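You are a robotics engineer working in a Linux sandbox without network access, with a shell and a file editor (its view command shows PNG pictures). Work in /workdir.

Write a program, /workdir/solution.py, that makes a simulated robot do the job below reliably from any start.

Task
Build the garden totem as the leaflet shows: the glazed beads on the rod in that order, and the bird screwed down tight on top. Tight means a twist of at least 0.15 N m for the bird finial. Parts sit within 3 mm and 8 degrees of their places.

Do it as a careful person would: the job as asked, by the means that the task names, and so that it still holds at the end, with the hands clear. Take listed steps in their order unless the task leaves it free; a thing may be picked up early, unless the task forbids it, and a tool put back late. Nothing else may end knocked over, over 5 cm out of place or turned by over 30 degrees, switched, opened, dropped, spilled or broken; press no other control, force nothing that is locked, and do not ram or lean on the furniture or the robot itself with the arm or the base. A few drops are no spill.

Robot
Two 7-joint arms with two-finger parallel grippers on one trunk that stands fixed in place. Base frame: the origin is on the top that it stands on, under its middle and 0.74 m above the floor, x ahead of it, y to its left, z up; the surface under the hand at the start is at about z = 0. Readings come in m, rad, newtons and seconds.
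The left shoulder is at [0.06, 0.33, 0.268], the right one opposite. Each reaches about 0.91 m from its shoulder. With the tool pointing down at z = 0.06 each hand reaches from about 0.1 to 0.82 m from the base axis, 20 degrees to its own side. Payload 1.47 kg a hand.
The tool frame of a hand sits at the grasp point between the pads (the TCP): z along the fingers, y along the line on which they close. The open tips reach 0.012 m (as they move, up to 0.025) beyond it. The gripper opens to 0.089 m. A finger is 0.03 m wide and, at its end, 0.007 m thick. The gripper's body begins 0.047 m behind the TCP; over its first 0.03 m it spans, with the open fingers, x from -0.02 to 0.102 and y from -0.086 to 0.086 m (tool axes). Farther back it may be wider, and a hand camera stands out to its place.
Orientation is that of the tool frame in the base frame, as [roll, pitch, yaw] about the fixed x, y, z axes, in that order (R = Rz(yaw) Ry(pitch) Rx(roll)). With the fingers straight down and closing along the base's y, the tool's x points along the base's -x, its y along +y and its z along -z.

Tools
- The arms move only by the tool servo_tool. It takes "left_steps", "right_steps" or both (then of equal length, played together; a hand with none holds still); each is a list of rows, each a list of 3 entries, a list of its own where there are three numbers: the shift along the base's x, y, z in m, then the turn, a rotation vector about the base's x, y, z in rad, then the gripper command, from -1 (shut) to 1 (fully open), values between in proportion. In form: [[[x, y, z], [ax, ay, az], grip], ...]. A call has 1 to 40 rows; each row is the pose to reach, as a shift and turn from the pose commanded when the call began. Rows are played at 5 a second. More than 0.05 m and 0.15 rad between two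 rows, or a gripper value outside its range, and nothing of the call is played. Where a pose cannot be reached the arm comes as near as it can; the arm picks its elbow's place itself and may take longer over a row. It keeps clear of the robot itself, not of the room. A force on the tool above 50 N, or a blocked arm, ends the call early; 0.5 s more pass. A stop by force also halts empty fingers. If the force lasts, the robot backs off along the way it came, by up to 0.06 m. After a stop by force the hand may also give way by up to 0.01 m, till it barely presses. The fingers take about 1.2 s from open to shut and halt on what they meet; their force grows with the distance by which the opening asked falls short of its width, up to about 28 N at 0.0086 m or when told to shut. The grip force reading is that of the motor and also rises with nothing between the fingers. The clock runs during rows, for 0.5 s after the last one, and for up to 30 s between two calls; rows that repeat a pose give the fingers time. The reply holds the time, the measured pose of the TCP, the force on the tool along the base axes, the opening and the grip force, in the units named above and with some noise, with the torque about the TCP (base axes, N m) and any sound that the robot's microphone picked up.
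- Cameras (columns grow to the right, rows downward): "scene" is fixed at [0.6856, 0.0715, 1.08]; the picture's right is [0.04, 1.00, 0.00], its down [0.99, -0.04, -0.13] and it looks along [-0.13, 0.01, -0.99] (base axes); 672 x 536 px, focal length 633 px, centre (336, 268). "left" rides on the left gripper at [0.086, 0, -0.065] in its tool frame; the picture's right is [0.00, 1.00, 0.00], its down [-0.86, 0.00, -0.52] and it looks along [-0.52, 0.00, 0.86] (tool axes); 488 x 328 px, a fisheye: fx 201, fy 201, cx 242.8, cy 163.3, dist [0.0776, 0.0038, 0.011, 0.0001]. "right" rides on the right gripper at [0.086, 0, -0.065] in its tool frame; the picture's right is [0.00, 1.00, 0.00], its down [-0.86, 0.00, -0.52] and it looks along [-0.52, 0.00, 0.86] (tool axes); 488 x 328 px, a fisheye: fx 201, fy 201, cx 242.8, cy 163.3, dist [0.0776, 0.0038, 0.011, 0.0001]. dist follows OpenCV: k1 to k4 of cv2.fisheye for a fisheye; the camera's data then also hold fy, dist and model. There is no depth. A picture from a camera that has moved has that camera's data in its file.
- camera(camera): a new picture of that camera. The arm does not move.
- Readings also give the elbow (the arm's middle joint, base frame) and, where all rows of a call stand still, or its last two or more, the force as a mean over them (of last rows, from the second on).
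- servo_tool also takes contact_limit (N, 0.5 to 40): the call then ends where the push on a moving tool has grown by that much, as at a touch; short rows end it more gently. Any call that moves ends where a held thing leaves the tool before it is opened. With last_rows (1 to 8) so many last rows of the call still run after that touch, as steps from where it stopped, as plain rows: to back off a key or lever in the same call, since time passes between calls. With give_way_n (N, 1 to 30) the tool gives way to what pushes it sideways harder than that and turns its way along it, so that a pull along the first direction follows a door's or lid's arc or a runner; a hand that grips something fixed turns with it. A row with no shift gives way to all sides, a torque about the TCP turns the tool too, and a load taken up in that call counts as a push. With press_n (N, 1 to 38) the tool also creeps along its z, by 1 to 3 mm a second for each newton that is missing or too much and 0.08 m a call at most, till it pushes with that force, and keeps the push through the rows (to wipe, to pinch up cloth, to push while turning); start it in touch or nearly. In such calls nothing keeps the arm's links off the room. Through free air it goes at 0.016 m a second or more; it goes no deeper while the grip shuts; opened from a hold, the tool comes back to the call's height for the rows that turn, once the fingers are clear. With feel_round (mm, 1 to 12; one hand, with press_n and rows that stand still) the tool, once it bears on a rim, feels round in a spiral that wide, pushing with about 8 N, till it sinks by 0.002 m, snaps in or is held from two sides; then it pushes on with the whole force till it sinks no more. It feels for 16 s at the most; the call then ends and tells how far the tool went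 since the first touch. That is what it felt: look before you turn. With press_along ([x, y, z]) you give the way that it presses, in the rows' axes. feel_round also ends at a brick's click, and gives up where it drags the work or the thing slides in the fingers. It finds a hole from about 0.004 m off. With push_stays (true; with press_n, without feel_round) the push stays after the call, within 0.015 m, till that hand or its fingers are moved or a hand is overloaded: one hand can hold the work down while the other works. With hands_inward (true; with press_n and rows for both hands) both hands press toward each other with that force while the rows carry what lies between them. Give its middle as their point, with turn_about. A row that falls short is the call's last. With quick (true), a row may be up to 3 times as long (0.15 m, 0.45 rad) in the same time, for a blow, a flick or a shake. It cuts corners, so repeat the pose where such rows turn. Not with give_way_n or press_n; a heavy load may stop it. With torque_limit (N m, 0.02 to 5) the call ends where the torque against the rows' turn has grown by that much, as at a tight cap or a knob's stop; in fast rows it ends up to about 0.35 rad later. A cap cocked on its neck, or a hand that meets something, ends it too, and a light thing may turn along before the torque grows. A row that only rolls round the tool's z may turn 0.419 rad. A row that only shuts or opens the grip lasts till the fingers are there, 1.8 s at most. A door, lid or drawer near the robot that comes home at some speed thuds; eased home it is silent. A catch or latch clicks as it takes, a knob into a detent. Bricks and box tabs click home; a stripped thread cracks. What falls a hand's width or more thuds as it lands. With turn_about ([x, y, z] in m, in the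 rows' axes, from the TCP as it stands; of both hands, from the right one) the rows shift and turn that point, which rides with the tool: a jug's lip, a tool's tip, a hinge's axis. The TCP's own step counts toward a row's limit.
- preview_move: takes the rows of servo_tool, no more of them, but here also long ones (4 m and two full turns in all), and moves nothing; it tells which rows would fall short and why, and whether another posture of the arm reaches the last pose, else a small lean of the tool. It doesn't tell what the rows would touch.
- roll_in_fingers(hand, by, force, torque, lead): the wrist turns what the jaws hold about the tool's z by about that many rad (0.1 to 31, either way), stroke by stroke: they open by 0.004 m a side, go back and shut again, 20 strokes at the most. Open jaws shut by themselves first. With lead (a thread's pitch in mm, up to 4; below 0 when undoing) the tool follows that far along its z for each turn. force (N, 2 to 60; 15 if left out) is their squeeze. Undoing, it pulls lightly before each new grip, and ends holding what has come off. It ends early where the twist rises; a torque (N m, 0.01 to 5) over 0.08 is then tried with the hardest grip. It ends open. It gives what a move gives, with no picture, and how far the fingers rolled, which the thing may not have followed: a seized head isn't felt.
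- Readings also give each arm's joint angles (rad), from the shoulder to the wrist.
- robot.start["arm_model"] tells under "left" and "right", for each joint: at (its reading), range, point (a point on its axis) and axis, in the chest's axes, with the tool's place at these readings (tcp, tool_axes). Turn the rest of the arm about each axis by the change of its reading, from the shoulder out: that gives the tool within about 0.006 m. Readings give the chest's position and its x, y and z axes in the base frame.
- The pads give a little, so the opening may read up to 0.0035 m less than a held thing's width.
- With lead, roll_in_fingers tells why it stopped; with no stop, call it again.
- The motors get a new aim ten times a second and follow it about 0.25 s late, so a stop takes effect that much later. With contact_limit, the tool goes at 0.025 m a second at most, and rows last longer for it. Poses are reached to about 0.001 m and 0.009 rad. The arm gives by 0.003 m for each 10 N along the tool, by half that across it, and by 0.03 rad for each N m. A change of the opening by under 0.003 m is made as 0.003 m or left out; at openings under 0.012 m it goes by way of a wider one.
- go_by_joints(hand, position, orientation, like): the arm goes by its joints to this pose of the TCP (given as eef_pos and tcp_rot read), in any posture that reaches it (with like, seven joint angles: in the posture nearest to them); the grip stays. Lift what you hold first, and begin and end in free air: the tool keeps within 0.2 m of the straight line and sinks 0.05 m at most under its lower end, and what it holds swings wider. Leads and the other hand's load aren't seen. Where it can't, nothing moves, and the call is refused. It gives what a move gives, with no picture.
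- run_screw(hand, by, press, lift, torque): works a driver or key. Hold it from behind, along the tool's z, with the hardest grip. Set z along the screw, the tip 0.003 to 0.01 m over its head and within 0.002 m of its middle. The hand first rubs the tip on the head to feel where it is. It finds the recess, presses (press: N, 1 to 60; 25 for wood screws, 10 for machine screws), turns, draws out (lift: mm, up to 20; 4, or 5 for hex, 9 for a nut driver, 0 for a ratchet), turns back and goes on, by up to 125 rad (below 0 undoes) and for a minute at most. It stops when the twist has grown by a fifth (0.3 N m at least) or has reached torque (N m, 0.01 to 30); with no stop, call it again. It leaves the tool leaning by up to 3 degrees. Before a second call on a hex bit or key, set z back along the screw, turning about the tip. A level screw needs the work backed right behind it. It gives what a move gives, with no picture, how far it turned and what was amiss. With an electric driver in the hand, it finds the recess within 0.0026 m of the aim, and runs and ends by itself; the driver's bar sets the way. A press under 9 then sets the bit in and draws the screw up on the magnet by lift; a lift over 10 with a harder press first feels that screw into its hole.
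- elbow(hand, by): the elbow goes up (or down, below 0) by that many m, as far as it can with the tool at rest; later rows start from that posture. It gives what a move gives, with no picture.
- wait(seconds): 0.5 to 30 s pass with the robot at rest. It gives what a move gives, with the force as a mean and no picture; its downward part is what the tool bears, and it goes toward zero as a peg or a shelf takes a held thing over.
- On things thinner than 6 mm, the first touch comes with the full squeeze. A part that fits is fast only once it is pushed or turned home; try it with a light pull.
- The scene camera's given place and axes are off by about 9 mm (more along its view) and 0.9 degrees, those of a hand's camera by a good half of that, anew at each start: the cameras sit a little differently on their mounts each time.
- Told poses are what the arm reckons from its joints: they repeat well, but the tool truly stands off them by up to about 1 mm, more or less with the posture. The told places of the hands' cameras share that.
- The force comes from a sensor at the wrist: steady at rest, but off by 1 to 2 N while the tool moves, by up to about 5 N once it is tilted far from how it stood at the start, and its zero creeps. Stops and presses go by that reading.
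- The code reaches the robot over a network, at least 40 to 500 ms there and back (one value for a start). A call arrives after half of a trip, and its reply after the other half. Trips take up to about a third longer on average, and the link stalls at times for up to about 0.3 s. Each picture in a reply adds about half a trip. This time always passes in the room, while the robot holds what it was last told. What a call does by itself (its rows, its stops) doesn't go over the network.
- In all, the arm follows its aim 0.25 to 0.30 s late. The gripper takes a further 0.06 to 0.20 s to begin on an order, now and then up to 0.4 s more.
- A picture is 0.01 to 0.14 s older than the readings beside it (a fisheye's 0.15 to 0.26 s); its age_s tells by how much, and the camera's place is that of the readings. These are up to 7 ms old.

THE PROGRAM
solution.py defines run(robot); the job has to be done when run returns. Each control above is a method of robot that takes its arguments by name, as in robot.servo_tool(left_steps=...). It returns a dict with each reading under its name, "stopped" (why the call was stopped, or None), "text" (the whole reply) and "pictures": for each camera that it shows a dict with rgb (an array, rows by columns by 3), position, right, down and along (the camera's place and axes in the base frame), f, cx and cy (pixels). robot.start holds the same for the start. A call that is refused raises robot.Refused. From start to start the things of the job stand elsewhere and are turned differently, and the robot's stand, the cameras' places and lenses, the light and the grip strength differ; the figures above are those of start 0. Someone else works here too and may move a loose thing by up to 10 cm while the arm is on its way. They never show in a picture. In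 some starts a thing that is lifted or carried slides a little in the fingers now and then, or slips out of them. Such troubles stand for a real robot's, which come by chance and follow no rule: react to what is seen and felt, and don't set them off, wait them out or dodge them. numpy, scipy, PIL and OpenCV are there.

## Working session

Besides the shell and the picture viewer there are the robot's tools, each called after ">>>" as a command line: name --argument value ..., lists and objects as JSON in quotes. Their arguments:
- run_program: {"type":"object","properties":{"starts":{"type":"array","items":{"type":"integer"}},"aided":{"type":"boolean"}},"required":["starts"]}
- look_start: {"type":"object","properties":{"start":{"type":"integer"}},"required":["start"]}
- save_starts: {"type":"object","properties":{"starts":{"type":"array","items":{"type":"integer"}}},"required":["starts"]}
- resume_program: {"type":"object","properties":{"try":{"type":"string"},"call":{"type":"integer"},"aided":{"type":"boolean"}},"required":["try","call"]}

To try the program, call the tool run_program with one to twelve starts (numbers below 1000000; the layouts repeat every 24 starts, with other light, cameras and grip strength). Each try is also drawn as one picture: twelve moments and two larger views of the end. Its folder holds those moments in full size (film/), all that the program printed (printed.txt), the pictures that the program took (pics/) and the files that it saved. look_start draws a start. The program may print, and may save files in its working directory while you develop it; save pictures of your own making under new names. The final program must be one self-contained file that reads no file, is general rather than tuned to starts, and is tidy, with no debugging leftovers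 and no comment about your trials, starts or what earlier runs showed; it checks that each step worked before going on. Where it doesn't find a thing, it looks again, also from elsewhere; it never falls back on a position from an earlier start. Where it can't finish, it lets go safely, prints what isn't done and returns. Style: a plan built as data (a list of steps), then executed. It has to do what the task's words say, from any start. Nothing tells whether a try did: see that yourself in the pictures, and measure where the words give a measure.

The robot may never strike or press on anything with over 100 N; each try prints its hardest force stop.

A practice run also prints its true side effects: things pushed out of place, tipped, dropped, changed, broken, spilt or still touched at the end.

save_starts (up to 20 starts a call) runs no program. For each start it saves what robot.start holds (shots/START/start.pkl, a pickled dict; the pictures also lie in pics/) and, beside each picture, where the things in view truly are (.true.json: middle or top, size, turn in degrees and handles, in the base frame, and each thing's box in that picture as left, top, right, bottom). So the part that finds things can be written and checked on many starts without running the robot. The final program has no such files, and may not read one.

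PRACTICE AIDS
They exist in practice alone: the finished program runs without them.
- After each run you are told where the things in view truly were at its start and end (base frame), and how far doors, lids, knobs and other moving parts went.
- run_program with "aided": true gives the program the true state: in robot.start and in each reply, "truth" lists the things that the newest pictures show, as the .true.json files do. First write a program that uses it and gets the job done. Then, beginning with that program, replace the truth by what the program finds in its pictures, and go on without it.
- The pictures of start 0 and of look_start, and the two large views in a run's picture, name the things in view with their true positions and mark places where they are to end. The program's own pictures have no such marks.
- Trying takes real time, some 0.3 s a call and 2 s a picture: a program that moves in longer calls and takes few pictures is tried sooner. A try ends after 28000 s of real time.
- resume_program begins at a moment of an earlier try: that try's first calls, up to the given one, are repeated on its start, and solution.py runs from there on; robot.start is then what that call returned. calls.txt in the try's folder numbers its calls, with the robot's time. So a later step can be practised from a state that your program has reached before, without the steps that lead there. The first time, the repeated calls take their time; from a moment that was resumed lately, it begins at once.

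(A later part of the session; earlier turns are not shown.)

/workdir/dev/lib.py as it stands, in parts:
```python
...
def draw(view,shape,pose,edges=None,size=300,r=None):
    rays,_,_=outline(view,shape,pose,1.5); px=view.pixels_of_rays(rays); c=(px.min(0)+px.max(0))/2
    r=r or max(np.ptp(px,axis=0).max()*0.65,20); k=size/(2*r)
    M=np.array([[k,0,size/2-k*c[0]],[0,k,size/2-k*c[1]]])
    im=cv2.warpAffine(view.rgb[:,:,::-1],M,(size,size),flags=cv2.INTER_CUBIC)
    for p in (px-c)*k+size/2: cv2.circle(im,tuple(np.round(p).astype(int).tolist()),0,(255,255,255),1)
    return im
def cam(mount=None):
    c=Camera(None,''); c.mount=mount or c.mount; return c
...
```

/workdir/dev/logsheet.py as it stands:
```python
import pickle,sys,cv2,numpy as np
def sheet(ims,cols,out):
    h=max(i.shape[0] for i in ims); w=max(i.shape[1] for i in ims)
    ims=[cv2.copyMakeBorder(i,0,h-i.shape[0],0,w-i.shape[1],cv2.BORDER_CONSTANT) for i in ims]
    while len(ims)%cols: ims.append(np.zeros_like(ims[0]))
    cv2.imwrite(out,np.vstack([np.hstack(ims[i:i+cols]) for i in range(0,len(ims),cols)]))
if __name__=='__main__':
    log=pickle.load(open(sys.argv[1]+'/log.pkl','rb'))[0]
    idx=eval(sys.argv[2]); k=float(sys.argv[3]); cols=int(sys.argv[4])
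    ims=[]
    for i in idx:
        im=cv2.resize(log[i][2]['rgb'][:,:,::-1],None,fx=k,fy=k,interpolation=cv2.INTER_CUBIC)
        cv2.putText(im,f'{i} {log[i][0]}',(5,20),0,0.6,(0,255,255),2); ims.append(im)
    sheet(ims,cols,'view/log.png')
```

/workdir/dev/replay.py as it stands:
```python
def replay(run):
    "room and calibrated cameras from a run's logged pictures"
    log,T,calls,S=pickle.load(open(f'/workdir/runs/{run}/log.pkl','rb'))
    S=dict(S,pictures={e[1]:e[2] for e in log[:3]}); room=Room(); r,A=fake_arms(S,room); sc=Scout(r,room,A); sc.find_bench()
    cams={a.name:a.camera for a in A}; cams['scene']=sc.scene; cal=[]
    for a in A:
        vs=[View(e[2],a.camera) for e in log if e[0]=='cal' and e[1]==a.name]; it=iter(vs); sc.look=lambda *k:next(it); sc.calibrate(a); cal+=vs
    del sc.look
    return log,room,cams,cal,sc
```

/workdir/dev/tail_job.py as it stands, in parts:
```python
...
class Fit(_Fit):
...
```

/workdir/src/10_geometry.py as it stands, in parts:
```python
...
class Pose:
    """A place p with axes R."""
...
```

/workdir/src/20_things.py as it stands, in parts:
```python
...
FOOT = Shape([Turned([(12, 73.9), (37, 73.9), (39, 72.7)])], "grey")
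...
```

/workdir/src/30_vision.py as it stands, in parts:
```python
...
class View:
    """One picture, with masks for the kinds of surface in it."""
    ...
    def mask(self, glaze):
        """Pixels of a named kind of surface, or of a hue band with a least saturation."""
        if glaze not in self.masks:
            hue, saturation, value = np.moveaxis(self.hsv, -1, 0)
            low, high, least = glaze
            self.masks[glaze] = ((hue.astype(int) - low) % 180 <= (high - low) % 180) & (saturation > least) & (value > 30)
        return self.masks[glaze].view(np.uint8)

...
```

>>> run_program --starts '[122,124,126,129,131,132,135,137,138,139,141,142]' --aided true

```text
start 122: the program ran to its end; ended at 955 s after 444 calls; force stops 0; side effects: none; picture: runs/025_start122/film.png
truly, at the start (base frame, m): ribbed drum bead middle [0.485, 0.332, 0.031], turned 82.0 degrees; disc bead middle [0.67, 0.359, 0.016], turned 79.0 degrees; ball bead middle [0.719, 0.247, 0.032], turned 160.0 degrees; fluted bead middle [0.372, 0.22, 0.021], turned -106.0 degrees; cone bead middle [0.572, 0.316, 0.029], turned 148.0 degrees; barrel bead middle [0.895, 0.284, 0.013], turned -115.0 degrees; bird finial middle [0.212, 0.172, 0.014], turned 12.0 degrees; garden totem leaflet middle [0.567, -0.101, 0.133], turned -171.0 degrees; totem foot middle [0.56, 0.185, 0.12], turned 180.0 degrees; totem ware board middle [0.56, 0.205, 0.006], turned 180.0 degrees; lozenge bead middle [0.805, 0.135, 0.029], turned 180.0 degrees
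truly, at the end (base frame, m): ribbed drum bead middle [0.561, 0.186, 0.063], turned 126.0 degrees; disc bead middle [0.562, 0.186, 0.09], turned 2.0 degrees; ball bead middle [0.562, 0.186, 0.118], turned 160.0 degrees; fluted bead middle [0.562, 0.185, 0.147], turned -166.0 degrees; cone bead middle [0.562, 0.185, 0.172], turned 158.0 degrees; barrel bead middle [0.561, 0.186, 0.202], turned -60.0 degrees; bird finial middle [0.561, 0.185, 0.242], turned 24.0 degrees; garden totem leaflet middle [0.567, -0.101, 0.133], turned -171.0 degrees
Trouble in the step 'put the cone bead on the rod': the fingers did not close on the cone as expected
Trouble in the step 'screw the bird down tight': the bird does not go onto the rod
The totem is built and the bird is tight.
t 954.6 calls 443 pics 60 cpu 34

start 124: the program ran to its end; ended at 1435 s after 823 calls; force stops 1, the hardest at 50 N; side effects: none; picture: runs/025_start124/film.png
truly, at the start (base frame, m): ribbed drum bead middle [0.574, 0.005, 0.031], turned -110.0 degrees; disc bead middle [0.537, -0.328, 0.018], turned -131.0 degrees; ball bead middle [0.62, -0.144, 0.02], turned -62.0 degrees; fluted bead middle [0.397, 0.149, 0.021], turned 107.0 degrees; cone bead middle [0.414, 0.33, 0.017], turned -139.0 degrees; barrel bead middle [0.477, -0.131, 0.025], turned 144.0 degrees; bird finial middle [0.334, 0.276, 0.026], turned -76.0 degrees; totem foot middle [0.435, -0.01, 0.12], turned 90.0 degrees; garden totem leaflet middle [0.168, -0.045, 0.133], turned 89.0 degrees; totem ware board middle [0.455, -0.01, 0.006], turned 90.0 degrees; lozenge bead middle [0.385, -0.255, 0.029], turned 90.0 degrees
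truly, at the end (base frame, m): ribbed drum bead middle [0.435, -0.008, 0.063], turned -116.0 degrees; disc bead middle [0.435, -0.009, 0.09], turned 131.0 degrees; ball bead middle [0.435, -0.009, 0.118], turned -46.0 degrees; fluted bead middle [0.436, -0.008, 0.147], turned -179.0 degrees; cone bead middle [0.436, -0.009, 0.172], turned 178.0 degrees; barrel bead middle [0.435, -0.008, 0.202], turned 131.0 degrees; bird finial middle [0.435, -0.008, 0.242], turned -81.0 degrees
Trouble in the step 'put the cone bead on the rod': the fingers did not close on the cone as expected
Trouble in the step 'put the cone bead on the rod': the cone has slipped out of the fingers
Trouble in the step 'screw the bird down tight': the bird is not on the rod
Trouble in the step 'screw the bird down tight': the bird is nowhere to be seen
Trouble in the step 'screw the bird down tight': the bird is nowhere to be seen
Trouble in the step 'screw the bird down tight': the bird is nowhere to be seen
Trouble in the step 'screw the bird down tight': the left arm was stopped (left hand): the force on the tool passed its limit at 50 N (the readings are from after the stop); the commanded pose is now the measured one
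Trouble in the step 'screw the bird down tight': the bird is nowhere to be seen
Trouble in the step 'screw the bird down tight': the bird is nowhere to be seen
Trouble in the step 'screw the bird down tight': the bird is nowhere to be seen
Trouble in the step 'screw the bird down tight': the bird is nowhere to be seen
Trouble in the step 'screw the bird down tight': the bird is nowhere to be seen
Not done: screw the bird down tight
t 1435.3 calls 823 pics 169 cpu 83

start 126: the program ran to its end; ended at 774 s after 383 calls; force stops 0; side effects: none; picture: runs/025_start126/film.png
truly, at the start (base frame, m): ribbed drum bead middle [0.501, 0.149, 0.031], turned 128.0 degrees; disc bead middle [0.594, -0.239, 0.02], turned 162.0 degrees; ball bead middle [0.472, -0.162, 0.032], turned 138.0 degrees; fluted bead middle [0.589, 0.068, 0.021], turned -81.0 degrees; cone bead middle [0.56, -0.09, 0.029], turned 93.0 degrees; barrel bead middle [0.565, -0.378, 0.013], turned -5.0 degrees; bird finial middle [0.285, 0.263, 0.014], turned 18.0 degrees; lozenge bead middle [0.385, -0.255, 0.029], turned 90.0 degrees; totem foot middle [0.435, -0.01, 0.12], turned 90.0 degrees; garden totem leaflet middle [0.173, -0.004, 0.133], turned 87.0 degrees; totem ware board middle [0.455, -0.01, 0.006], turned 90.0 degrees
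truly, at the end (base frame, m): ribbed drum bead middle [0.436, -0.009, 0.063], turned 172.0 degrees; disc bead middle [0.436, -0.01, 0.09], turned 177.0 degrees; ball bead middle [0.436, -0.01, 0.118], turned 153.0 degrees; fluted bead middle [0.436, -0.01, 0.147], turned -111.0 degrees; cone bead middle [0.436, -0.01, 0.172], turned 108.0 degrees; barrel bead middle [0.435, -0.009, 0.202], turned -65.0 degrees; bird finial middle [0.435, -0.01, 0.242], turned 67.0 degrees
The totem is built and the bird is tight.
t 774.4 calls 381 pics 53 cpu 29

start 129: the program ran to its end; ended at 765 s after 382 calls; force stops 0; side effects: none; picture: runs/025_start129/film.png
truly, at the start (base frame, m): ribbed drum bead middle [0.338, 0.343, 0.031], turned 130.0 degrees; disc bead middle [0.692, 0.358, 0.016], turned 90.0 degrees; ball bead middle [0.693, 0.213, 0.032], turned -130.0 degrees; fluted bead middle [0.284, 0.249, 0.021], turned 123.0 degrees; cone bead middle [0.458, 0.331, 0.029], turned -165.0 degrees; barrel bead middle [0.559, 0.341, 0.025], turned 153.0 degrees; bird finial middle [0.402, 0.167, 0.026], turned 35.0 degrees; garden totem leaflet middle [0.597, -0.114, 0.133], turned 177.0 degrees; totem foot middle [0.56, 0.185, 0.12], turned 180.0 degrees; totem ware board middle [0.56, 0.205, 0.006], turned 180.0 degrees
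truly, at the end (base frame, m): ribbed drum bead middle [0.561, 0.185, 0.063], turned 115.0 degrees; disc bead middle [0.56, 0.185, 0.09], turned 91.0 degrees; ball bead middle [0.56, 0.186, 0.118], turned -115.0 degrees; fluted bead middle [0.56, 0.186, 0.147], turned -147.0 degrees; cone bead middle [0.56, 0.185, 0.172], turned -122.0 degrees; barrel bead middle [0.56, 0.185, 0.202], turned 62.0 degrees; bird finial middle [0.56, 0.185, 0.242], turned 42.0 degrees; garden totem leaflet middle [0.597, -0.114, 0.133], turned 177.0 degrees
The totem is built and the bird is tight.
t 764.9 calls 382 pics 56 cpu 33

start 131: the program ran to its end; ended at 1590 s after 905 calls; force stops 0; side effects: none; picture: runs/025_start131/film.png
truly, at the start (base frame, m): ribbed drum bead middle [0.615, 0.367, 0.026], turned -36.0 degrees; disc bead middle [0.494, -0.2, 0.02], turned -175.0 degrees; ball bead middle [0.593, -0.154, 0.032], turned 85.0 degrees; fluted bead middle [0.484, 0.392, 0.021], turned -108.0 degrees; cone bead middle [0.611, 0.181, 0.024], turned 112.0 degrees; barrel bead middle [0.472, -0.113, 0.025], turned -140.0 degrees; bird finial middle [0.581, 0.065, 0.026], turned -31.0 degrees; lozenge bead middle [0.385, -0.155, 0.029], turned 90.0 degrees; garden totem leaflet middle [0.185, 0.015, 0.133], turned 87.0 degrees; totem foot middle [0.435, 0.09, 0.12], turned 90.0 degrees; totem ware board middle [0.455, 0.09, 0.006], turned 90.0 degrees
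truly, at the end (base frame, m): ribbed drum bead middle [0.436, 0.09, 0.063], turned -102.0 degrees; disc bead middle [0.437, 0.091, 0.09], turned -62.0 degrees; ball bead middle [0.435, 0.091, 0.118], turned -132.0 degrees; fluted bead middle [0.436, 0.091, 0.147], turned -94.0 degrees; cone bead middle [0.436, 0.091, 0.172], turned 3.0 degrees; barrel bead middle [0.436, 0.091, 0.202], turned -56.0 degrees; bird finial middle [0.436, 0.09, 0.242], turned 101.0 degrees
Trouble in the step 'screw the bird down tight': the bird is not on the rod
Trouble in the step 'screw the bird down tight': the bird is nowhere to be seen
Trouble in the step 'screw the bird down tight': the bird is nowhere to be seen
Trouble in the step 'screw the bird down tight': the bird is nowhere to be seen
Trouble in the step 'screw the bird down tight': the bird is nowhere to be seen
Trouble in the step 'screw the bird down tight': the bird is nowhere to be seen
Trouble in the step 'screw the bird down tight': the bird is nowhere to be seen
Trouble in the step 'screw the bird down tight': the bird is nowhere to be seen
Trouble in the step 'screw the bird down tight': the bird is nowhere to be seen
Trouble in the step 'screw the bird down tight': the bird is nowhere to be seen
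Not done: screw the bird down tight
t 1589.7 calls 902 pics 171 cpu 87

start 132: the program ran to its end; ended at 855 s after 416 calls; force stops 0; side effects: none; picture: runs/025_start132/film.png
truly, at the start (base frame, m): ribbed drum bead middle [0.693, 0.076, 0.031], turned 67.0 degrees; disc bead middle [0.714, 0.297, 0.02], turned 93.0 degrees; ball bead middle [0.584, 0.069, 0.032], turned 13.0 degrees; fluted bead middle [0.415, 0.149, 0.021], turned -88.0 degrees; cone bead middle [0.424, 0.223, 0.029], turned 17.0 degrees; barrel bead middle [0.489, 0.303, 0.025], turned 63.0 degrees; bird finial middle [0.22, 0.165, 0.014], turned -81.0 degrees; garden totem leaflet middle [0.542, -0.122, 0.133], turned -171.0 degrees; totem foot middle [0.56, 0.185, 0.12], turned 180.0 degrees; totem ware board middle [0.56, 0.205, 0.006], turned 180.0 degrees
truly, at the end (base frame, m): ribbed drum bead middle [0.561, 0.184, 0.063], turned 68.0 degrees; disc bead middle [0.561, 0.186, 0.09], turned 96.0 degrees; ball bead middle [0.561, 0.184, 0.118], turned 60.0 degrees; fluted bead middle [0.561, 0.184, 0.147], turned -133.0 degrees; cone bead middle [0.56, 0.185, 0.172], turned 32.0 degrees; barrel bead middle [0.56, 0.184, 0.202], turned 123.0 degrees; bird finial middle [0.56, 0.185, 0.242], turned 25.0 degrees; garden totem leaflet middle [0.542, -0.122, 0.133], turned -171.0 degrees
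Trouble in the step 'screw the bird down tight': the bird does not go onto the rod
The totem is built and the bird is tight.
t 854.5 calls 416 pics 56 cpu 31

start 135: the program ran to its end; ended at 820 s after 400 calls; force stops 0; side effects: none; picture: runs/025_start135/film.png
truly, at the start (base frame, m): ribbed drum bead middle [0.7, 0.08, 0.031], turned 133.0 degrees; disc bead middle [0.7, 0.197, 0.02], turned -145.0 degrees; ball bead middle [0.739, 0.368, 0.02], turned -72.0 degrees; fluted bead middle [0.342, 0.314, 0.021], turned -122.0 degrees; cone bead middle [0.528, 0.367, 0.023], turned -21.0 degrees; barrel bead middle [0.819, 0.329, 0.025], turned -72.0 degrees; bird finial middle [0.305, 0.184, 0.026], turned 91.0 degrees; garden totem leaflet middle [0.594, -0.112, 0.133], turned -169.0 degrees; totem foot middle [0.56, 0.185, 0.12], turned 180.0 degrees; totem ware board middle [0.56, 0.205, 0.006], turned 180.0 degrees
truly, at the end (base frame, m): ribbed drum bead middle [0.561, 0.184, 0.063], turned -153.0 degrees; disc bead middle [0.56, 0.186, 0.09], turned 127.0 degrees; ball bead middle [0.561, 0.184, 0.118], turned -88.0 degrees; fluted bead middle [0.56, 0.186, 0.147], turned 164.0 degrees; cone bead middle [0.56, 0.186, 0.172], turned -72.0 degrees; barrel bead middle [0.561, 0.185, 0.202], turned -44.0 degrees; bird finial middle [0.56, 0.185, 0.242], turned 43.0 degrees; garden totem leaflet middle [0.594, -0.112, 0.133], turned -169.0 degrees
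The totem is built and the bird is tight.
t 820.2 calls 400 pics 58 cpu 34

start 137: the program ran to its end; ended at 750 s after 369 calls; force stops 0; side effects: none; picture: runs/025_start137/film.png
truly, at the start (base frame, m): ribbed drum bead middle [0.35, 0.146, 0.031], turned -168.0 degrees; disc bead middle [0.586, -0.205, 0.02], turned -135.0 degrees; ball bead middle [0.35, -0.173, 0.032], turned -177.0 degrees; fluted bead middle [0.613, -0.017, 0.016], turned 153.0 degrees; cone bead middle [0.345, 0.291, 0.029], turned -33.0 degrees; barrel bead middle [0.562, -0.094, 0.025], turned 176.0 degrees; bird finial middle [0.464, 0.277, 0.026], turned 71.0 degrees; totem foot middle [0.435, -0.01, 0.12], turned 90.0 degrees; totem ware board middle [0.455, -0.01, 0.006], turned 90.0 degrees; garden totem leaflet middle [0.176, 0.032, 0.133], turned 91.0 degrees; lozenge bead middle [0.385, -0.255, 0.029], turned 90.0 degrees
truly, at the end (base frame, m): ribbed drum bead middle [0.435, -0.009, 0.063], turned -108.0 degrees; disc bead middle [0.436, -0.01, 0.09], turned -135.0 degrees; ball bead middle [0.435, -0.01, 0.118], turned 121.0 degrees; fluted bead middle [0.436, -0.01, 0.147], turned 135.0 degrees; cone bead middle [0.436, -0.01, 0.172], turned -5.0 degrees; barrel bead middle [0.437, -0.01, 0.202], turned -154.0 degrees; bird finial middle [0.435, -0.009, 0.242], turned -19.0 degrees
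The totem is built and the bird is tight.
t 750.2 calls 368 pics 52 cpu 28

start 138: the program ran to its end; ended at 872 s after 398 calls; force stops 0; side effects: none; picture: runs/025_start138/film.png
truly, at the start (base frame, m): ribbed drum bead middle [0.337, 0.246, 0.031], turned -60.0 degrees; disc bead middle [0.545, -0.197, 0.02], turned 10.0 degrees; ball bead middle [0.316, -0.076, 0.032], turned 145.0 degrees; fluted bead middle [0.591, 0.205, 0.021], turned -45.0 degrees; cone bead middle [0.576, 0.118, 0.029], turned 50.0 degrees; barrel bead middle [0.565, -0.075, 0.025], turned -145.0 degrees; bird finial middle [0.292, 0.378, 0.015], turned 153.0 degrees; lozenge bead middle [0.385, -0.155, 0.029], turned 90.0 degrees; totem foot middle [0.435, 0.09, 0.12], turned 90.0 degrees; totem ware board middle [0.455, 0.09, 0.006], turned 90.0 degrees; garden totem leaflet middle [0.159, 0.038, 0.133], turned 89.0 degrees
truly, at the end (base frame, m): ribbed drum bead middle [0.436, 0.091, 0.063], turned -60.0 degrees; disc bead middle [0.436, 0.09, 0.09], turned 0.0 degrees; ball bead middle [0.435, 0.09, 0.118], turned -9.0 degrees; fluted bead middle [0.435, 0.089, 0.147], turned -46.0 degrees; cone bead middle [0.435, 0.09, 0.172], turned 35.0 degrees; barrel bead middle [0.436, 0.09, 0.202], turned -117.0 degrees; bird finial middle [0.436, 0.09, 0.242], turned 175.0 degrees
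The totem is built and the bird is tight.
t 872.1 calls 397 pics 55 cpu 34

start 139: the program ran to its end; ended at 886 s after 388 calls; force stops 0; side effects: none; picture: runs/025_start139/film.png
truly, at the start (base frame, m): ribbed drum bead middle [0.444, 0.365, 0.026], turned -96.0 degrees; disc bead middle [0.826, 0.349, 0.019], turned -126.0 degrees; ball bead middle [0.683, 0.081, 0.032], turned 116.0 degrees; fluted bead middle [0.294, 0.237, 0.021], turned -74.0 degrees; cone bead middle [0.598, 0.337, 0.029], turned -89.0 degrees; barrel bead middle [0.756, 0.215, 0.025], turned -49.0 degrees; bird finial middle [0.322, 0.308, 0.026], turned -15.0 degrees; garden totem leaflet middle [0.581, -0.111, 0.133], turned -174.0 degrees; totem foot middle [0.56, 0.185, 0.12], turned -180.0 degrees; totem ware board middle [0.56, 0.205, 0.006], turned -180.0 degrees
truly, at the end (base frame, m): ribbed drum bead middle [0.561, 0.184, 0.063], turned -136.0 degrees; disc bead middle [0.56, 0.185, 0.09], turned -122.0 degrees; ball bead middle [0.56, 0.184, 0.118], turned 112.0 degrees; fluted bead middle [0.56, 0.185, 0.147], turned -16.0 degrees; cone bead middle [0.56, 0.184, 0.172], turned -180.0 degrees; barrel bead middle [0.56, 0.185, 0.202], turned -65.0 degrees; bird finial middle [0.56, 0.185, 0.242], turned 44.0 degrees; garden totem leaflet middle [0.581, -0.111, 0.133], turned -174.0 degrees
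The totem is built and the bird is tight.
t 885.8 calls 386 pics 57 cpu 35

start 141: the program ran to its end; ended at 769 s after 402 calls; force stops 0; side effects: none; picture: runs/025_start141/film.png
truly, at the start (base frame, m): ribbed drum bead middle [0.551, 0.322, 0.031], turned -8.0 degrees; disc bead middle [0.334, -0.04, 0.02], turned -8.0 degrees; ball bead middle [0.57, 0.051, 0.032], turned 42.0 degrees; fluted bead middle [0.426, 0.364, 0.021], turned -114.0 degrees; cone bead middle [0.431, -0.034, 0.029], turned 29.0 degrees; barrel bead middle [0.552, 0.13, 0.025], turned 160.0 degrees; bird finial middle [0.621, 0.225, 0.015], turned -29.0 degrees; lozenge bead middle [0.385, -0.155, 0.029], turned 90.0 degrees; garden totem leaflet middle [0.181, 0.033, 0.133], turned 91.0 degrees; totem foot middle [0.435, 0.09, 0.12], turned 90.0 degrees; totem ware board middle [0.455, 0.09, 0.006], turned 90.0 degrees
truly, at the end (base frame, m): ribbed drum bead middle [0.436, 0.09, 0.063], turned -53.0 degrees; disc bead middle [0.436, 0.09, 0.09], turned -23.0 degrees; ball bead middle [0.435, 0.091, 0.118], turned 27.0 degrees; fluted bead middle [0.435, 0.09, 0.147], turned -69.0 degrees; cone bead middle [0.435, 0.09, 0.172], turned 42.0 degrees; barrel bead middle [0.435, 0.091, 0.202], turned 143.0 degrees; bird finial middle [0.436, 0.09, 0.242], turned 102.0 degrees
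Trouble in the step 'put the disc bead on the rod': the right hand was stopped in row 4 (right hand): the force on the tool changed by as much as was asked; the commanded pose now lies on the row's line, as far along as the tool got
The totem is built and the bird is tight.
t 769.4 calls 401 pics 58 cpu 37

start 142: the program ran to its end; ended at 823 s after 390 calls; force stops 0; side effects: none; picture: runs/025_start142/film.png
truly, at the start (base frame, m): ribbed drum bead middle [0.336, 0.241, 0.031], turned 54.0 degrees; disc bead middle [0.491, -0.174, 0.02], turned -55.0 degrees; ball bead middle [0.594, 0.116, 0.032], turned -109.0 degrees; fluted bead middle [0.589, 0.344, 0.021], turned -130.0 degrees; cone bead middle [0.543, 0.237, 0.029], turned 9.0 degrees; barrel bead middle [0.613, 0.052, 0.013], turned -118.0 degrees; bird finial middle [0.331, 0.379, 0.026], turned -180.0 degrees; totem foot middle [0.435, 0.09, 0.12], turned 90.0 degrees; totem ware board middle [0.455, 0.09, 0.006], turned 90.0 degrees; lozenge bead middle [0.385, -0.155, 0.029], turned 90.0 degrees; garden totem leaflet middle [0.167, 0.011, 0.133], turned 88.0 degrees
truly, at the end (base frame, m): ribbed drum bead middle [0.436, 0.09, 0.063], turned 69.0 degrees; disc bead middle [0.436, 0.091, 0.09], turned -101.0 degrees; ball bead middle [0.435, 0.091, 0.118], turned -138.0 degrees; fluted bead middle [0.436, 0.09, 0.147], turned -101.0 degrees; cone bead middle [0.435, 0.091, 0.172], turned -22.0 degrees; barrel bead middle [0.436, 0.09, 0.202], turned -101.0 degrees; bird finial middle [0.436, 0.091, 0.242], turned -81.0 degrees
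The totem is built and the bird is tight.
t 823.0 calls 388 pics 52 cpu 30
```

```bash
cd /workdir && for s in 124 131; do echo == $s; grep -n -A14 ">> confirm bird" runs/025_start$s/log.txt | cut -c1-160 | grep -v "servo\|go_by" | head -12; done; grep -n -B6 "passed its limit" runs/025_start124/log.txt | cut -c1-220 | head -9; for r in runs/025_*; do echo $r $(grep "## peck" $r/log.txt | awk '{printf "%s%s ", $4, ($5=="True"?"":"!")}'); done; grep -h "## on_rod bird" runs/025_*/log.txt runs/024_*/log.txt
```

```text
== 124
550:>> confirm bird t=808 call 406
553-   [409] pic 59 right confirm bird
554-## foot True right q 0.41 err [ 6.4 -1.5  0. ] kept [ 6.4 -1.5  0. ]
558-   [413] pic 60 right confirm bird
559-## foot False right q 0.39 err [3.6 5.2 0. ] kept [ 6.4 -1.5  0. ]
560-## on_rod bird 2 None
561-Trouble in the step 'screw the bird down tight': the bird is not on the rod
562->> locate bird t=816 call 413
== 131
504:>> confirm bird t=726 call 373
509-   [378] pic 52 left confirm bird
510-## foot True left q 0.63 err [-1.3  1.1  0. ] kept [-1.   0.6  0. ]
513-   [381] pic 53 left confirm bird
514-## foot True left q 0.43 err [2.7 6.7 0. ] kept [2.7 6.7 0. ]
515-## on_rod bird 2 None
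516-Trouble in the step 'screw the bird down tight': the bird is not on the rod
517->> locate bird t=740 call 381
726-   [571] pic 102 scene locate bird
727-   [572] go_by l t=1057.0 p=[0.3133, 0.1393, 0.3866] F=[0.9, 0.6, 0.6] T=[-0.08, 0.16, 0.01] gap=0.0425 g=0.0 [ 1.22 -0.5  -0.22  2.06 -0.41  1.7  -0.54] dq=0.01 
728-   [573] go_by l t=1058.6 p=[0.3233, -0.0052, 0.1156] F=[1.3, 0.4, 0.9] T=[-0.11, 0.21, 0.03] gap=0.0425 g=0.0 [ 1.24  0.15 -0.23  2.19 -0.26  1.   -0.79] dq=0.01 
729-   [574] servo l t=1059.7 p=[0.3236, -0.0053, 0.1169] F=[1.2, 0.3, 1.0] T=[-0.07, 0.19, 0.02] gap=0.0425 g=0.0   
730-   [575] pic 103 left locate bird
731-   [576] go_by l t=1062.4 p=[0.3453, 0.0971, 0.447] F=[0.9, 0.3, 1.0] T=[0.05, 0.14, -0.07] gap=0.0425 g=0.1 [ 0.95 -0.61 -0.31  2.07  0.13  1.32  0.58] dq=0.06 
732:   [577] go_by l t=1064.1 p=[0.3666, 0.0465, 0.2022] F=[0.7, 0.6, 1.2] T=[0.0, 0.09, -0.05] gap=0.0428 g=0.1 [ 1.04 -0.24 -0.43  2.41  0.33  0.86  1.23] dq=0.25 stops so far: 1, the hardest at 50 N | stopped (left ha
733:Trouble in the step 'screw the bird down tight': the left arm was stopped (left hand): the force on the tool passed its limit at 50 N (the readings are from after the stop); the commanded pose is now the measured one
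runs/025_start122 271.4 270.8 270.6 271.9 271.9 271.7 267.9 267.9 267.9 267.9 267.9 271.8 271.8 272.0 271.4 273.2 271.6 271.6 271.6 271.4 267.9 267.9
runs/025_start124 274.5 274.2 272.8 272.6 272.5 270.1 270.1
runs/025_start126 275.0 274.3 274.3 269.7 269.7
runs/025_start129 272.0 266.9 266.9
runs/025_start131 269.8 267.3 264.4 264.4
runs/025_start132 270.3 270.4 270.1 267.8 267.8 267.8 271.0 271.2 267.6 267.6 267.6 267.6 267.6 271.4 271.5 271.4 271.1 271.4 271.2 271.2 271.2 271.1 271.6 270.5 271.7 271.7 270.8 269.9 267.4 266.4
runs/025_start135 271.7 266.6 266.6
runs/025_start137 272.3 267.0 267.0
runs/025_start138 270.9 269.0 265.5 265.5
runs/025_start139 271.7 267.2 266.4
runs/025_start141 271.0 267.4 267.1!
runs/025_start142 273.6 273.3 273.3 271.9 268.1 268.1
## on_rod bird 2 ('q 0.75', array([-0.4,  1. ,  0.4]), 'true', array([ 0.4, -0.3, -0.1]))
## on_rod bird 2 None
## on_rod bird 2 ('q 0.88', array([0.5, 0.9, 1.3]), 'true', array([-0.7, -0.6, -0.1]))
## on_rod bird 2 ('q 0.77', array([-1. , -0.3,  0.8]), 'true', array([ 0.5, -0. , -0.1]))
## on_rod bird 2 None
## on_rod bird 2 ('q 0.82', array([-0.7,  0.4,  0.9]), 'true', array([ 0.4, -1.7, -0.1]))
## on_rod bird 2 ('q 0.81', array([-1.7,  0. ,  0.8]), 'true', array([ 2.6,  0.8, -0.1]))
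## on_rod bird 2 ('q 0.81', array([ 0.4, -0.4,  0.9]), 'true', array([-0.2,  0.8, -0.1]))
## on_rod bird 2 ('q 0.90', array([-2. , -0.4,  0.9]), 'true', array([ 1.6,  0.9, -0.1]))
## on_rod bird 2 ('q 0.78', array([-0.6,  0.4,  1. ]), 'true', array([ 0.4, -0.4, -0.1]))
## on_rod bird 2 ('q 0.83', array([-0.9, -1.5,  1.1]), 'true', array([ 1. ,  2.1, -0.1]))
## on_rod bird 2 ('q 0.86', array([0.3, 0.4, 1.1]), 'true', array([-1. ,  0. , -0.1]))
## on_rod bird 2 ('q 0.83', array([-1. , -1.5,  0.7]), 'true', array([ 1.9,  0.3, -0.1]))
## on_rod bird 2 ('q 0.87', array([-0.2, -0.2,  1.1]), 'true', array([ 1. ,  0.8, -0.1]))
## on_rod bird 2 ('q 0.71', array([0.6, 0.9, 0.5]), 'true', array([ 0.7, -0.1, -0.1]))
## on_rod bird 2 ('q 0.79', array([1.3, 0.6, 0.2]), 'true', array([-0.8,  0.6, -0.1]))
## on_rod bird 2 ('q 0.90', array([-0.2,  0.3,  0.8]), 'true', array([ 0.8,  0.5, -0.1]))
```

```bash
cd /workdir && cat dev/t_foot.py; cat > dev/t_f2.py <<'EOF'
import sys; exec(open('dev/lib.py').read())
rows=[]
for run_,i in eval(sys.argv[1]):
    log,T,calls,S=pickle.load(open(f'/workdir/runs/{run_}/log.pkl','rb'))
    v=View(log[i][2],cam()); t=log[i][4]['foot']['centre']
    f=Fit(FOOT,Pose(t[:2]+[0]),[v],[.004,.004,0,0,0,0])
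    a=draw(v,FOOT,Pose(t[:2]+[0]),size=330)
    v.rgb=np.ascontiguousarray(np.dstack([v.mask('grey')*200]*3)); rows.append(np.vstack([a,draw(v,FOOT,f.pose,size=330)]))
cv2.imwrite('view/f2.png',np.hstack(rows))
EOF
python3 dev/t_f2.py "[('025_start124',59),('025_start124',60),('025_start131',52),('025_start131',53)]"; grep -h "## foot" runs/025_*/log.txt runs/024_*/log.txt | tr -d '[]' | awk '{e=sqrt($8*$8+$9*$9); b=int($6*20)/20; n[b]++; s[b]+=e*e; if(e>m[b])m[b]=e} END{for(b in n) printf "q %.2f n %d rms %.1f max %.1f\n",b,n[b],sqrt(s[b]/n[b]),m[b]}' | sort
```

```text
import sys; exec(open('dev/lib.py').read()); exec(open('dev/fake.py').read()); exec(open('dev/replay.py').read())
log,room,cams,cal,sc=replay(sys.argv[1])
print('survey',(room.foot.p[:2]-log[0][4]['foot']['centre'][:2])*1e3)
for i,(tag,c,p,rd,T) in enumerate(log):
    if c=='scene': continue
    v=View(p,cams[c]); tp=np.r_[T['foot']['centre'][:2],0]
    f=Fit(FOOT,Pose(tp),[v],[.004,.004,0,0,0,0],(5,2.5))
    if f.quality<.35: continue
    d=tp-v.pose.p; a=unit(d*[1,1,0]); b=np.cross(UP,a); e=(f.pose.p-tp)*1e3
    print(i,tag,c,'q %.2f'%f.quality,'dist %.2f slant %.0f'%(np.linalg.norm(d),np.degrees(angle_between(d,-UP))),'px',v.pixels(tp+.03*UP).round(),'err',e[:2].round(1),'along %.1f across %.1f'%(e@a,e@b))
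q 0.00 n 2 rms 0.7 max 0.9
q 0.05 n 1 rms 4.0 max 4.0
q 0.15 n 1 rms 5.5 max 5.5
q 0.25 n 1 rms 1.6 max 1.6
q 0.30 n 1 rms 5.4 max 5.4
q 0.35 n 3 rms 5.4 max 6.3
q 0.40 n 5 rms 5.3 max 7.2
q 0.45 n 9 rms 2.0 max 3.3
q 0.50 n 14 rms 1.7 max 2.8
q 0.55 n 20 rms 1.7 max 3.3
q 0.60 n 46 rms 1.2 max 2.9
q 0.65 n 24 rms 1.9 max 3.7
q 0.70 n 8 rms 1.3 max 2.9
q 0.75 n 4 rms 2.1 max 3.8
q 0.80 n 14 rms 1.7 max 3.5
q 0.85 n 14 rms 2.0 max 4.3
q 0.90 n 3 rms 1.2 max 1.7
```

View /workdir/view/f2.png

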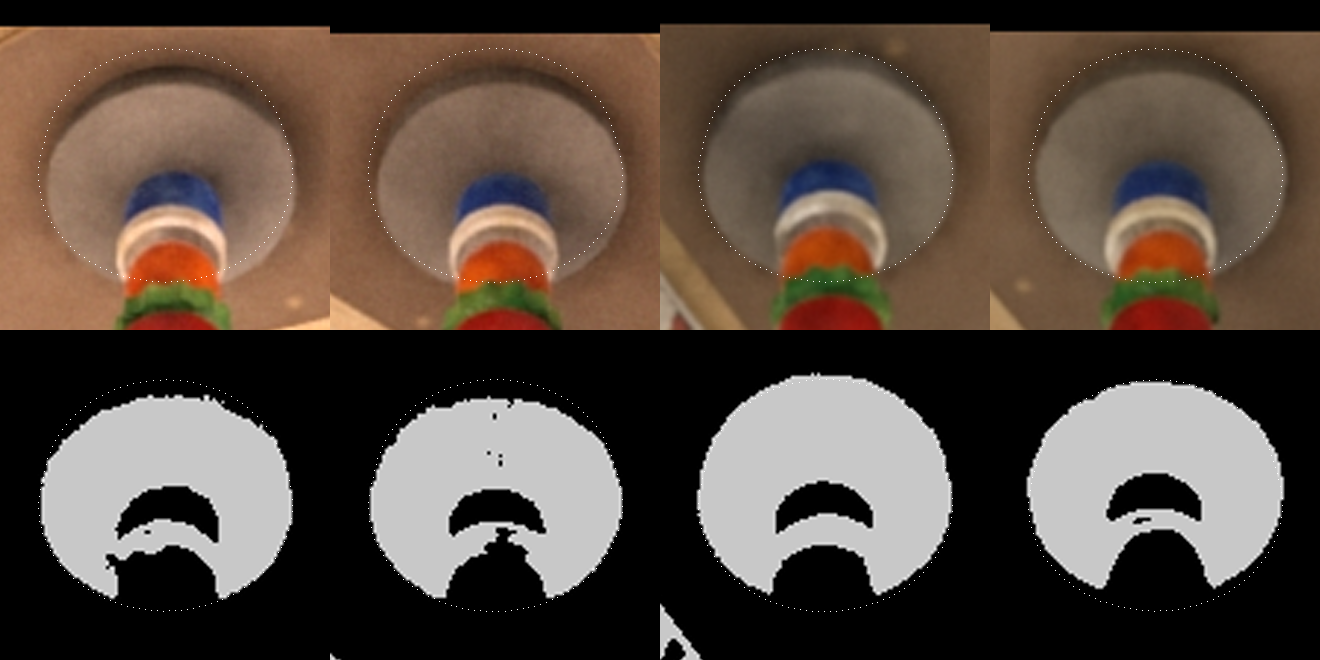

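```bash
cd /workdir && for s in 132 122; do echo == $s; awk '/>> set_on_rod bird/{f=1} f' runs/025_start$s/log.txt | grep -v "## peck" | sed 's/stopped in row \([0-9]*\).*/S\1/; s/gap=.*g=[0-9.]*//; s/servo . t=[0-9.]*//' | cut -c1-150 | awk 'NR<=26' ; done; grep -h "## slid bird\|## entered bird" runs/025*/log.txt | cut -c1-100
```

```text
== 132
>> set_on_rod bird t=529 call 261
   [262] go_by l t=531.8 p=[0.5222, 0.1856, 0.3384] F=[-0.5, 0.2, 0.6] T=[0.0, -0.13, 0.02]  [ 2.14 -0.42 -1.63  1.61 -0.24  1.54 -1.19] dq=0.03 
   [263] go_by l t=533.1 p=[0.5384, 0.1477, 0.3074] F=[-0.5, 0.4, 0.5] T=[-0.07, -0.07, 0.0]  [ 2.35 -0.38 -1.76  1.66 -0.38  1.41 -1.46] dq=0.06 
## slid bird set_on_rod bird call 263 [-0.2 -0.4  0.9] tilt 5
   [264]  p=[0.5381, 0.1475, 0.3075] F=[-0.6, 0.4, 0.7] T=[-0.07, -0.1, 0.0]    
   [265] pic 49 left set_on_rod bird
## foot True left q 0.61 err [ 0.3 -0.1  0. ] kept [-0.4 -0.9  0. ]
   [266]  p=[0.5519, 0.1879, 0.2822] F=[-0.3, 0.2, 0.7] T=[-0.03, -0.06, 0.0]    
   [267]  p=[0.5527, 0.1876, 0.2703] F=[-0.5, 0.4, 1.6] T=[-0.04, -0.03, 0.01]    S16
   [268]  p=[0.5593, 0.1841, 0.2735] F=[-0.4, 0.3, 0.7] T=[-0.06, -0.05, 0.0]    
   [269]  p=[0.5589, 0.1846, 0.2704] F=[-1.0, 0.4, 1.2] T=[-0.04, -0.05, 0.0]    S6
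   [270]  p=[0.5587, 0.1847, 0.2701] F=[-0.8, 0.5, 1.1] T=[-0.04, -0.04, 0.0]    S5
   [271]  p=[0.5579, 0.1848, 0.2678] F=[-0.5, 0.2, 1.8] T=[-0.03, -0.02, 0.0]    S8
   [272]  p=[0.5578, 0.1849, 0.2678] F=[-0.5, 0.3, 1.8] T=[-0.02, -0.04, 0.0]    S4
   [273]  p=[0.5578, 0.1848, 0.2678] F=[-0.4, 0.2, 1.8] T=[-0.02, -0.01, 0.0]    S4
   [274]  p=[0.5578, 0.1816, 0.2736] F=[-0.5, 0.3, 0.6] T=[-0.05, -0.08, 0.0]    
   [275]  p=[0.5578, 0.1815, 0.271] F=[-0.6, 0.5, 1.7] T=[-0.05, -0.06, 0.01]    S6
   [276]  p=[0.561, 0.1866, 0.2738] F=[-0.3, 0.1, 0.7] T=[-0.03, -0.05, 0.01]    
   [277]  p=[0.561, 0.1861, 0.2712] F=[-0.4, 0.4, 1.6] T=[-0.05, -0.06, 0.01]    S6
   [278]  p=[0.5574, 0.1851, 0.2733] F=[-0.3, 0.5, 0.6] T=[-0.08, -0.04, 0.0]    
   [279]  p=[0.5572, 0.1855, 0.2676] F=[-0.5, 0.4, 1.7] T=[-0.03, -0.07, 0.01]    S10
   [280]  p=[0.5572, 0.1854, 0.2676] F=[-0.5, 0.6, 1.9] T=[-0.09, -0.06, 0.01]    S5
   [281]  p=[0.5572, 0.1854, 0.2676] F=[-0.2, 0.4, 1.8] T=[-0.06, -0.05, 0.0]    S5
   [282]  p=[0.5571, 0.1854, 0.2676] F=[-0.2, 0.4, 1.8] T=[-0.07, -0.05, 0.0]    S5
   [283]  p=[0.5571, 0.1854, 0.2676] F=[-0.1, 0.4, 1.9] T=[-0.07, -0.05, 0.0]    S5
   [284]  p=[0.5618, 0.1824, 0.2731] F=[-0.4, 0.6, 0.7] T=[-0.08, -0.07, 0.0]    
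== 122
>> set_on_rod bird t=617 call 290
## [291] go_by_joints REFUSED it found no way there; nothing moved [ 2.03 -0.4  -1.61  1.36 -0.1   1.67 -0.87]
   [291] go_by l t=620.0 p=[0.5054, 0.3786, 0.1957] F=[-0.5, 0.1, -1.0] T=[-0.05, -0.06, 0.05]  [ 1.54 -0.86 -1.68  1.97 -0.13  1.26 -0.39] dq=0.00 
   [292] go_by l t=621.8 p=[0.5351, 0.2263, 0.4373] F=[-0.2, 0.5, -1.2] T=[-0.08, -0.04, 0.0]  [ 2.03 -0.43 -1.58  1.37 -0.12  1.67 -0.85] dq=0.03 
   [293] go_by l t=623.6 p=[0.5409, 0.1493, 0.3081] F=[-0.2, -0.5, -1.4] T=[0.04, -0.03, 0.0]  [ 2.37 -0.38 -1.78  1.65 -0.38  1.42 -1.46] dq=0.05 
## slid bird set_on_rod bird call 293 [0.7 0.6 0.7] tilt 4
   [294]  p=[0.5408, 0.1489, 0.3084] F=[-0.5, 0.0, -1.2] T=[0.0, -0.06, 0.0]    
   [295] pic 53 left set_on_rod bird
## foot True left q 0.57 err [2.4 2.  0. ] kept [1.7 0.6 0. ]
   [296]  p=[0.5546, 0.1901, 0.2833] F=[-0.4, -0.2, -1.1] T=[0.03, -0.06, -0.01]    
   [297]  p=[0.5548, 0.1899, 0.2714] F=[-0.7, 0.0, -0.1] T=[0.01, -0.09, 0.0]    S17
   [298]  p=[0.5617, 0.1857, 0.2745] F=[-0.6, -0.2, -1.3] T=[0.03, -0.08, 0.0]    
   [299]  p=[0.5614, 0.1856, 0.2708] F=[-0.9, 0.1, -0.5] T=[0.04, -0.05, 0.0]    S7
   [300]  p=[0.5612, 0.1857, 0.2706] F=[-0.8, 0.0, -0.4] T=[0.03, -0.03, -0.01]    S5
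   [301]  p=[0.5603, 0.1829, 0.2746] F=[-0.4, 0.0, -1.3] T=[0.0, -0.06, -0.01]    
   [302]  p=[0.5599, 0.1831, 0.2719] F=[-0.6, 0.3, 0.1] T=[0.01, -0.06, 0.0]    S7
   [303]  p=[0.5591, 0.1837, 0.2719] F=[-0.5, 0.2, 0.0] T=[0.02, -0.04, 0.0]    S5
   [304]  p=[0.5633, 0.1884, 0.274] F=[-0.6, -0.3, -1.3] T=[0.05, -0.08, -0.01]    
   [305]  p=[0.5636, 0.1886, 0.2717] F=[-0.2, 0.2, -0.2] T=[0.03, -0.1, -0.01]    S7
   [306]  p=[0.5594, 0.1866, 0.2743] F=[-0.4, -0.1, -1.0] T=[0.02, -0.05, -0.01]    
   [307]  p=[0.5599, 0.1867, 0.2679] F=[-0.6, -0.1, -0.1] T=[0.04, -0.02, 0.0]    S12
   [308]  p=[0.5599, 0.1867, 0.2679] F=[-0.6, 0.0, -0.1] T=[0.03, -0.04, -0.01]    S5
   [309]  p=[0.5599, 0.1867, 0.2679] F=[-0.6, 0.0, -0.1] T=[0.04, -0.04, 0.0]    S5
   [310]  p=[0.5599, 0.1867, 0.2679] F=[-0.7, 0.0, -0.1] T=[0.04, -0.04, -0.01]    S5
   [311]  p=[0.5598, 0.1867, 0.2679] F=[-0.5, -0.1, -0.1] T=[0.06, -0.04, -0.01]    S5
   [312]  p=[0.5646, 0.1842, 0.2742] F=[-0.3, 0.1, -1.2] T=[-0.02, -0.03, 0.0]    
## slid bird take bird call 275 [-0.3 -0.7  2.4] tilt -0
## slid bird set_on_rod bird call 293 [0.7 0.6 0.7] tilt 4
## slid bird put_down bird call 323 [ 2.   0.6 -1.1] tilt 4
## slid bird take bird call 339 [1.6 0.7 2.2] tilt -0
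## slid bird set_on_rod bird call 345 [-0.1  1.1 -0.9] tilt 1
## entered bird calls 12 off [-0.7 -1. ]
## slid bird set_on_rod bird call 316 [-0.1  0.7  2.7] tilt 2
## slid bird set_on_rod bird call 321 [-0.3  0.4 -0.2] tilt 2
## entered bird calls 11 off [0.9 1.5]
## slid bird set_on_rod bird call 281 [-0.5  0.1  3.9] tilt 0
## slid bird set_on_rod bird call 287 [-1.1  0.  -0.4] tilt 1
## entered bird calls 10 off [ 0.5 -1.2]
## slid bird put_down bird call 261 [-0.3  0.1  4.2] tilt -3
## slid bird put_down bird call 262 [-0.3  0.2  3.5] tilt 3
## entered bird calls 8 off [-0.1 -0.3]
## slid bird set_on_rod bird call 285 [-1.6  0.4 -1.5] tilt 0
## entered bird calls 10 off [-0.4 -0.6]
## slid bird set_on_rod bird call 263 [-0.2 -0.4  0.9] tilt 5
## entered bird calls 15 off [-0.   0.6]
## entered bird calls 7 off [-1.3 -0.9]
## slid bird set_on_rod bird call 269 [-0.5  1.4  1.5] tilt 2
## slid bird set_on_rod bird call 275 [ 0.5  0.9 -0.4] tilt -0
## entered bird calls 7 off [-0.3 -0.1]
## slid bird take bird call 258 [-1.7  0.   1.6] tilt 0
## slid bird put_down bird call 260 [-0.1 -0.4  2.5] tilt 4
## entered bird calls 8 off [ 1.2 -0.2]
## slid bird put_down bird call 268 [ 1.  -0.   2.2] tilt 1
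## entered bird calls 8 off [-0.2 -0.2]
## entered bird calls 9 off [0.6 0.5]
## slid bird hand_over bird call 265 [-0.7 -1.   2.5] tilt -1
## slid bird set_on_rod bird call 281 [1.  0.6 2.2] tilt 2
## slid bird set_on_rod bird call 286 [ 1.2 -0.  -0.8] tilt 2
## entered bird calls 13 off [-0.4  1.9]
```

```bash
cd /workdir && for f in runs/0{1[5-9],2}*/log.txt; do grep -H -B8 "has slipped" $f | grep "slid\|slipped\|>>" | cut -c1-170; done | tail -30; echo; grep -H "## slid" runs/02[45]*/log.txt | grep -v "bird\|lower" | tr -d '[]' | awk '{n=NF; e=sqrt($(n-4)^2+$(n-3)^2+$(n-2)^2); if(e>3.5||$n>5||$n<-5) print}' | cut -c6-130 | head -40
```

```text
runs/019_start1/log.txt-## slid drum take drum call 114 [28.   0.2 32.5] tilt -0
runs/019_start1/log.txt-## slid drum take drum call 115 [48.9  0.9 57.5] tilt -0
runs/019_start1/log.txt:Trouble in the step 'put the drum bead on the rod': the drum has slipped out of the fingers
runs/019_start103/log.txt-## slid ball take ball call 134 [24.   0.4 29.1] tilt 1
runs/019_start103/log.txt-## slid ball take ball call 135 [47.7 -0.7 59.3] tilt -0
runs/019_start103/log.txt:Trouble in the step 'put the ball bead on the rod': the ball has slipped out of the fingers
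runs/024_start37/log.txt-## slid drum take drum call 62 [31.4 -2.5 40.2] tilt -0
runs/024_start37/log.txt-## slid drum take drum call 63 [47.2 -2.5 57.7] tilt -0
runs/024_start37/log.txt:Trouble in the step 'put the drum bead on the rod': the drum has slipped out of the fingers
runs/024_start96/log.txt-## slid bird take bird call 278 [ 3.6 -3.1 30.8] tilt 2
runs/024_start96/log.txt-## slid bird take bird call 279 [ 3.9 -2.4 75.4] tilt 2
runs/024_start96/log.txt:Trouble in the step 'screw the bird down tight': the bird has slipped out of the fingers
runs/025_start124/log.txt-## slid cone take cone call 229 [-0.1 -0.8 35.2] tilt -0
runs/025_start124/log.txt-## slid cone take cone call 230 [ 0.5  0.2 74.2] tilt -0
runs/025_start124/log.txt:Trouble in the step 'put the cone bead on the rod': the cone has slipped out of the fingers

024_start103/log.txt:## slid barrel take barrel call 235 0.2 0.2 1.  tilt 16
024_start103/log.txt:## slid barrel set_on_rod barrel call 236 -0.8 -0.2  1.  tilt 178
024_start103/log.txt:## slid barrel set_on_rod barrel call 239 0.5 0.1 0.9 tilt 22
024_start103/log.txt:## slid barrel set_on_rod barrel call 245 -0.3 -0.6  0.5 tilt 68
024_start103/log.txt:## slid barrel set_on_rod barrel call 246 -0.4  0.   0.8 tilt 178
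024_start37/log.txt:## slid drum take drum call 62 31.4 -2.5 40.2 tilt -0
024_start37/log.txt:## slid drum take drum call 63 47.2 -2.5 57.7 tilt -0
024_start40/log.txt:## slid barrel take barrel call 251  0.6 -0.3  0.1 tilt 178
024_start40/log.txt:## slid barrel set_on_rod barrel call 252 0.7 0.7 0.2 tilt 166
024_start40/log.txt:## slid barrel set_on_rod barrel call 253  1.1 -0.6  0.2 tilt 180
024_start62/log.txt:## slid ball take ball call 166  1.3 -0.4  0.8 tilt -6
024_start62/log.txt:## slid ball set_on_rod ball call 167 0.9 0.2 1.2 tilt 6
024_start96/log.txt:## slid ball take ball call 147 0.6 0.3 0.3 tilt 11
024_start96/log.txt:## slid ball set_on_rod ball call 148  0.2 -0.4  1.1 tilt 177
024_start96/log.txt:## slid ball set_on_rod ball call 151  1.  -0.3  1.2 tilt 24
024_start96/log.txt:## slid ball set_on_rod ball call 154  0.6 -0.6  0.8 tilt 177
025_start122/log.txt:## slid disc take disc call 90  2.1  1.8 -0.8 tilt 7
025_start124/log.txt:## slid cone take cone call 229 -0.1 -0.8 35.2 tilt -0
025_start124/log.txt:## slid cone take cone call 230  0.5  0.2 74.2 tilt -0
025_start126/log.txt:## slid barrel take barrel call 233 -0.3 -0.3  1.  tilt 180
025_start126/log.txt:## slid barrel set_on_rod barrel call 234 -0.3  0.2  1.2 tilt 168
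025_start126/log.txt:## slid barrel set_on_rod barrel call 235 -0.3  0.2  1.2 tilt 180
025_start131/log.txt:## slid disc take disc call 99 2.5 0.6 1.4 tilt -12
025_start131/log.txt:## slid disc set_on_rod disc call 101 3.4 0.4 1.2 tilt 12
025_start131/log.txt:## slid disc set_on_rod disc call 106  1.2 -0.2 -1.4 tilt 12
025_start131/log.txt:## slid barrel take barrel call 233 1.1 0.3 1.5 tilt -15
025_start131/log.txt:## slid barrel set_on_rod barrel call 234 0.2 0.7 1.4 tilt -10
025_start131/log.txt:## slid barrel set_on_rod barrel call 235 0.2 0.4 1.9 tilt 15
025_start131/log.txt:## slid barrel set_on_rod barrel call 240 -0.7  0.4 -0.6 tilt 15
025_start139/log.txt:## slid ball take ball call 129 -1.2 -0.4  0.3 tilt -6
025_start139/log.txt:## slid ball set_on_rod ball call 130 -1.   0.1  0.6 tilt 7
025_start139/log.txt:## slid ball set_on_rod ball call 133 -0.9 -0.1  0.4 tilt -7
025_start139/log.txt:## slid ball set_on_rod ball call 136 -1.3  0.5 -0.2 tilt 7
```

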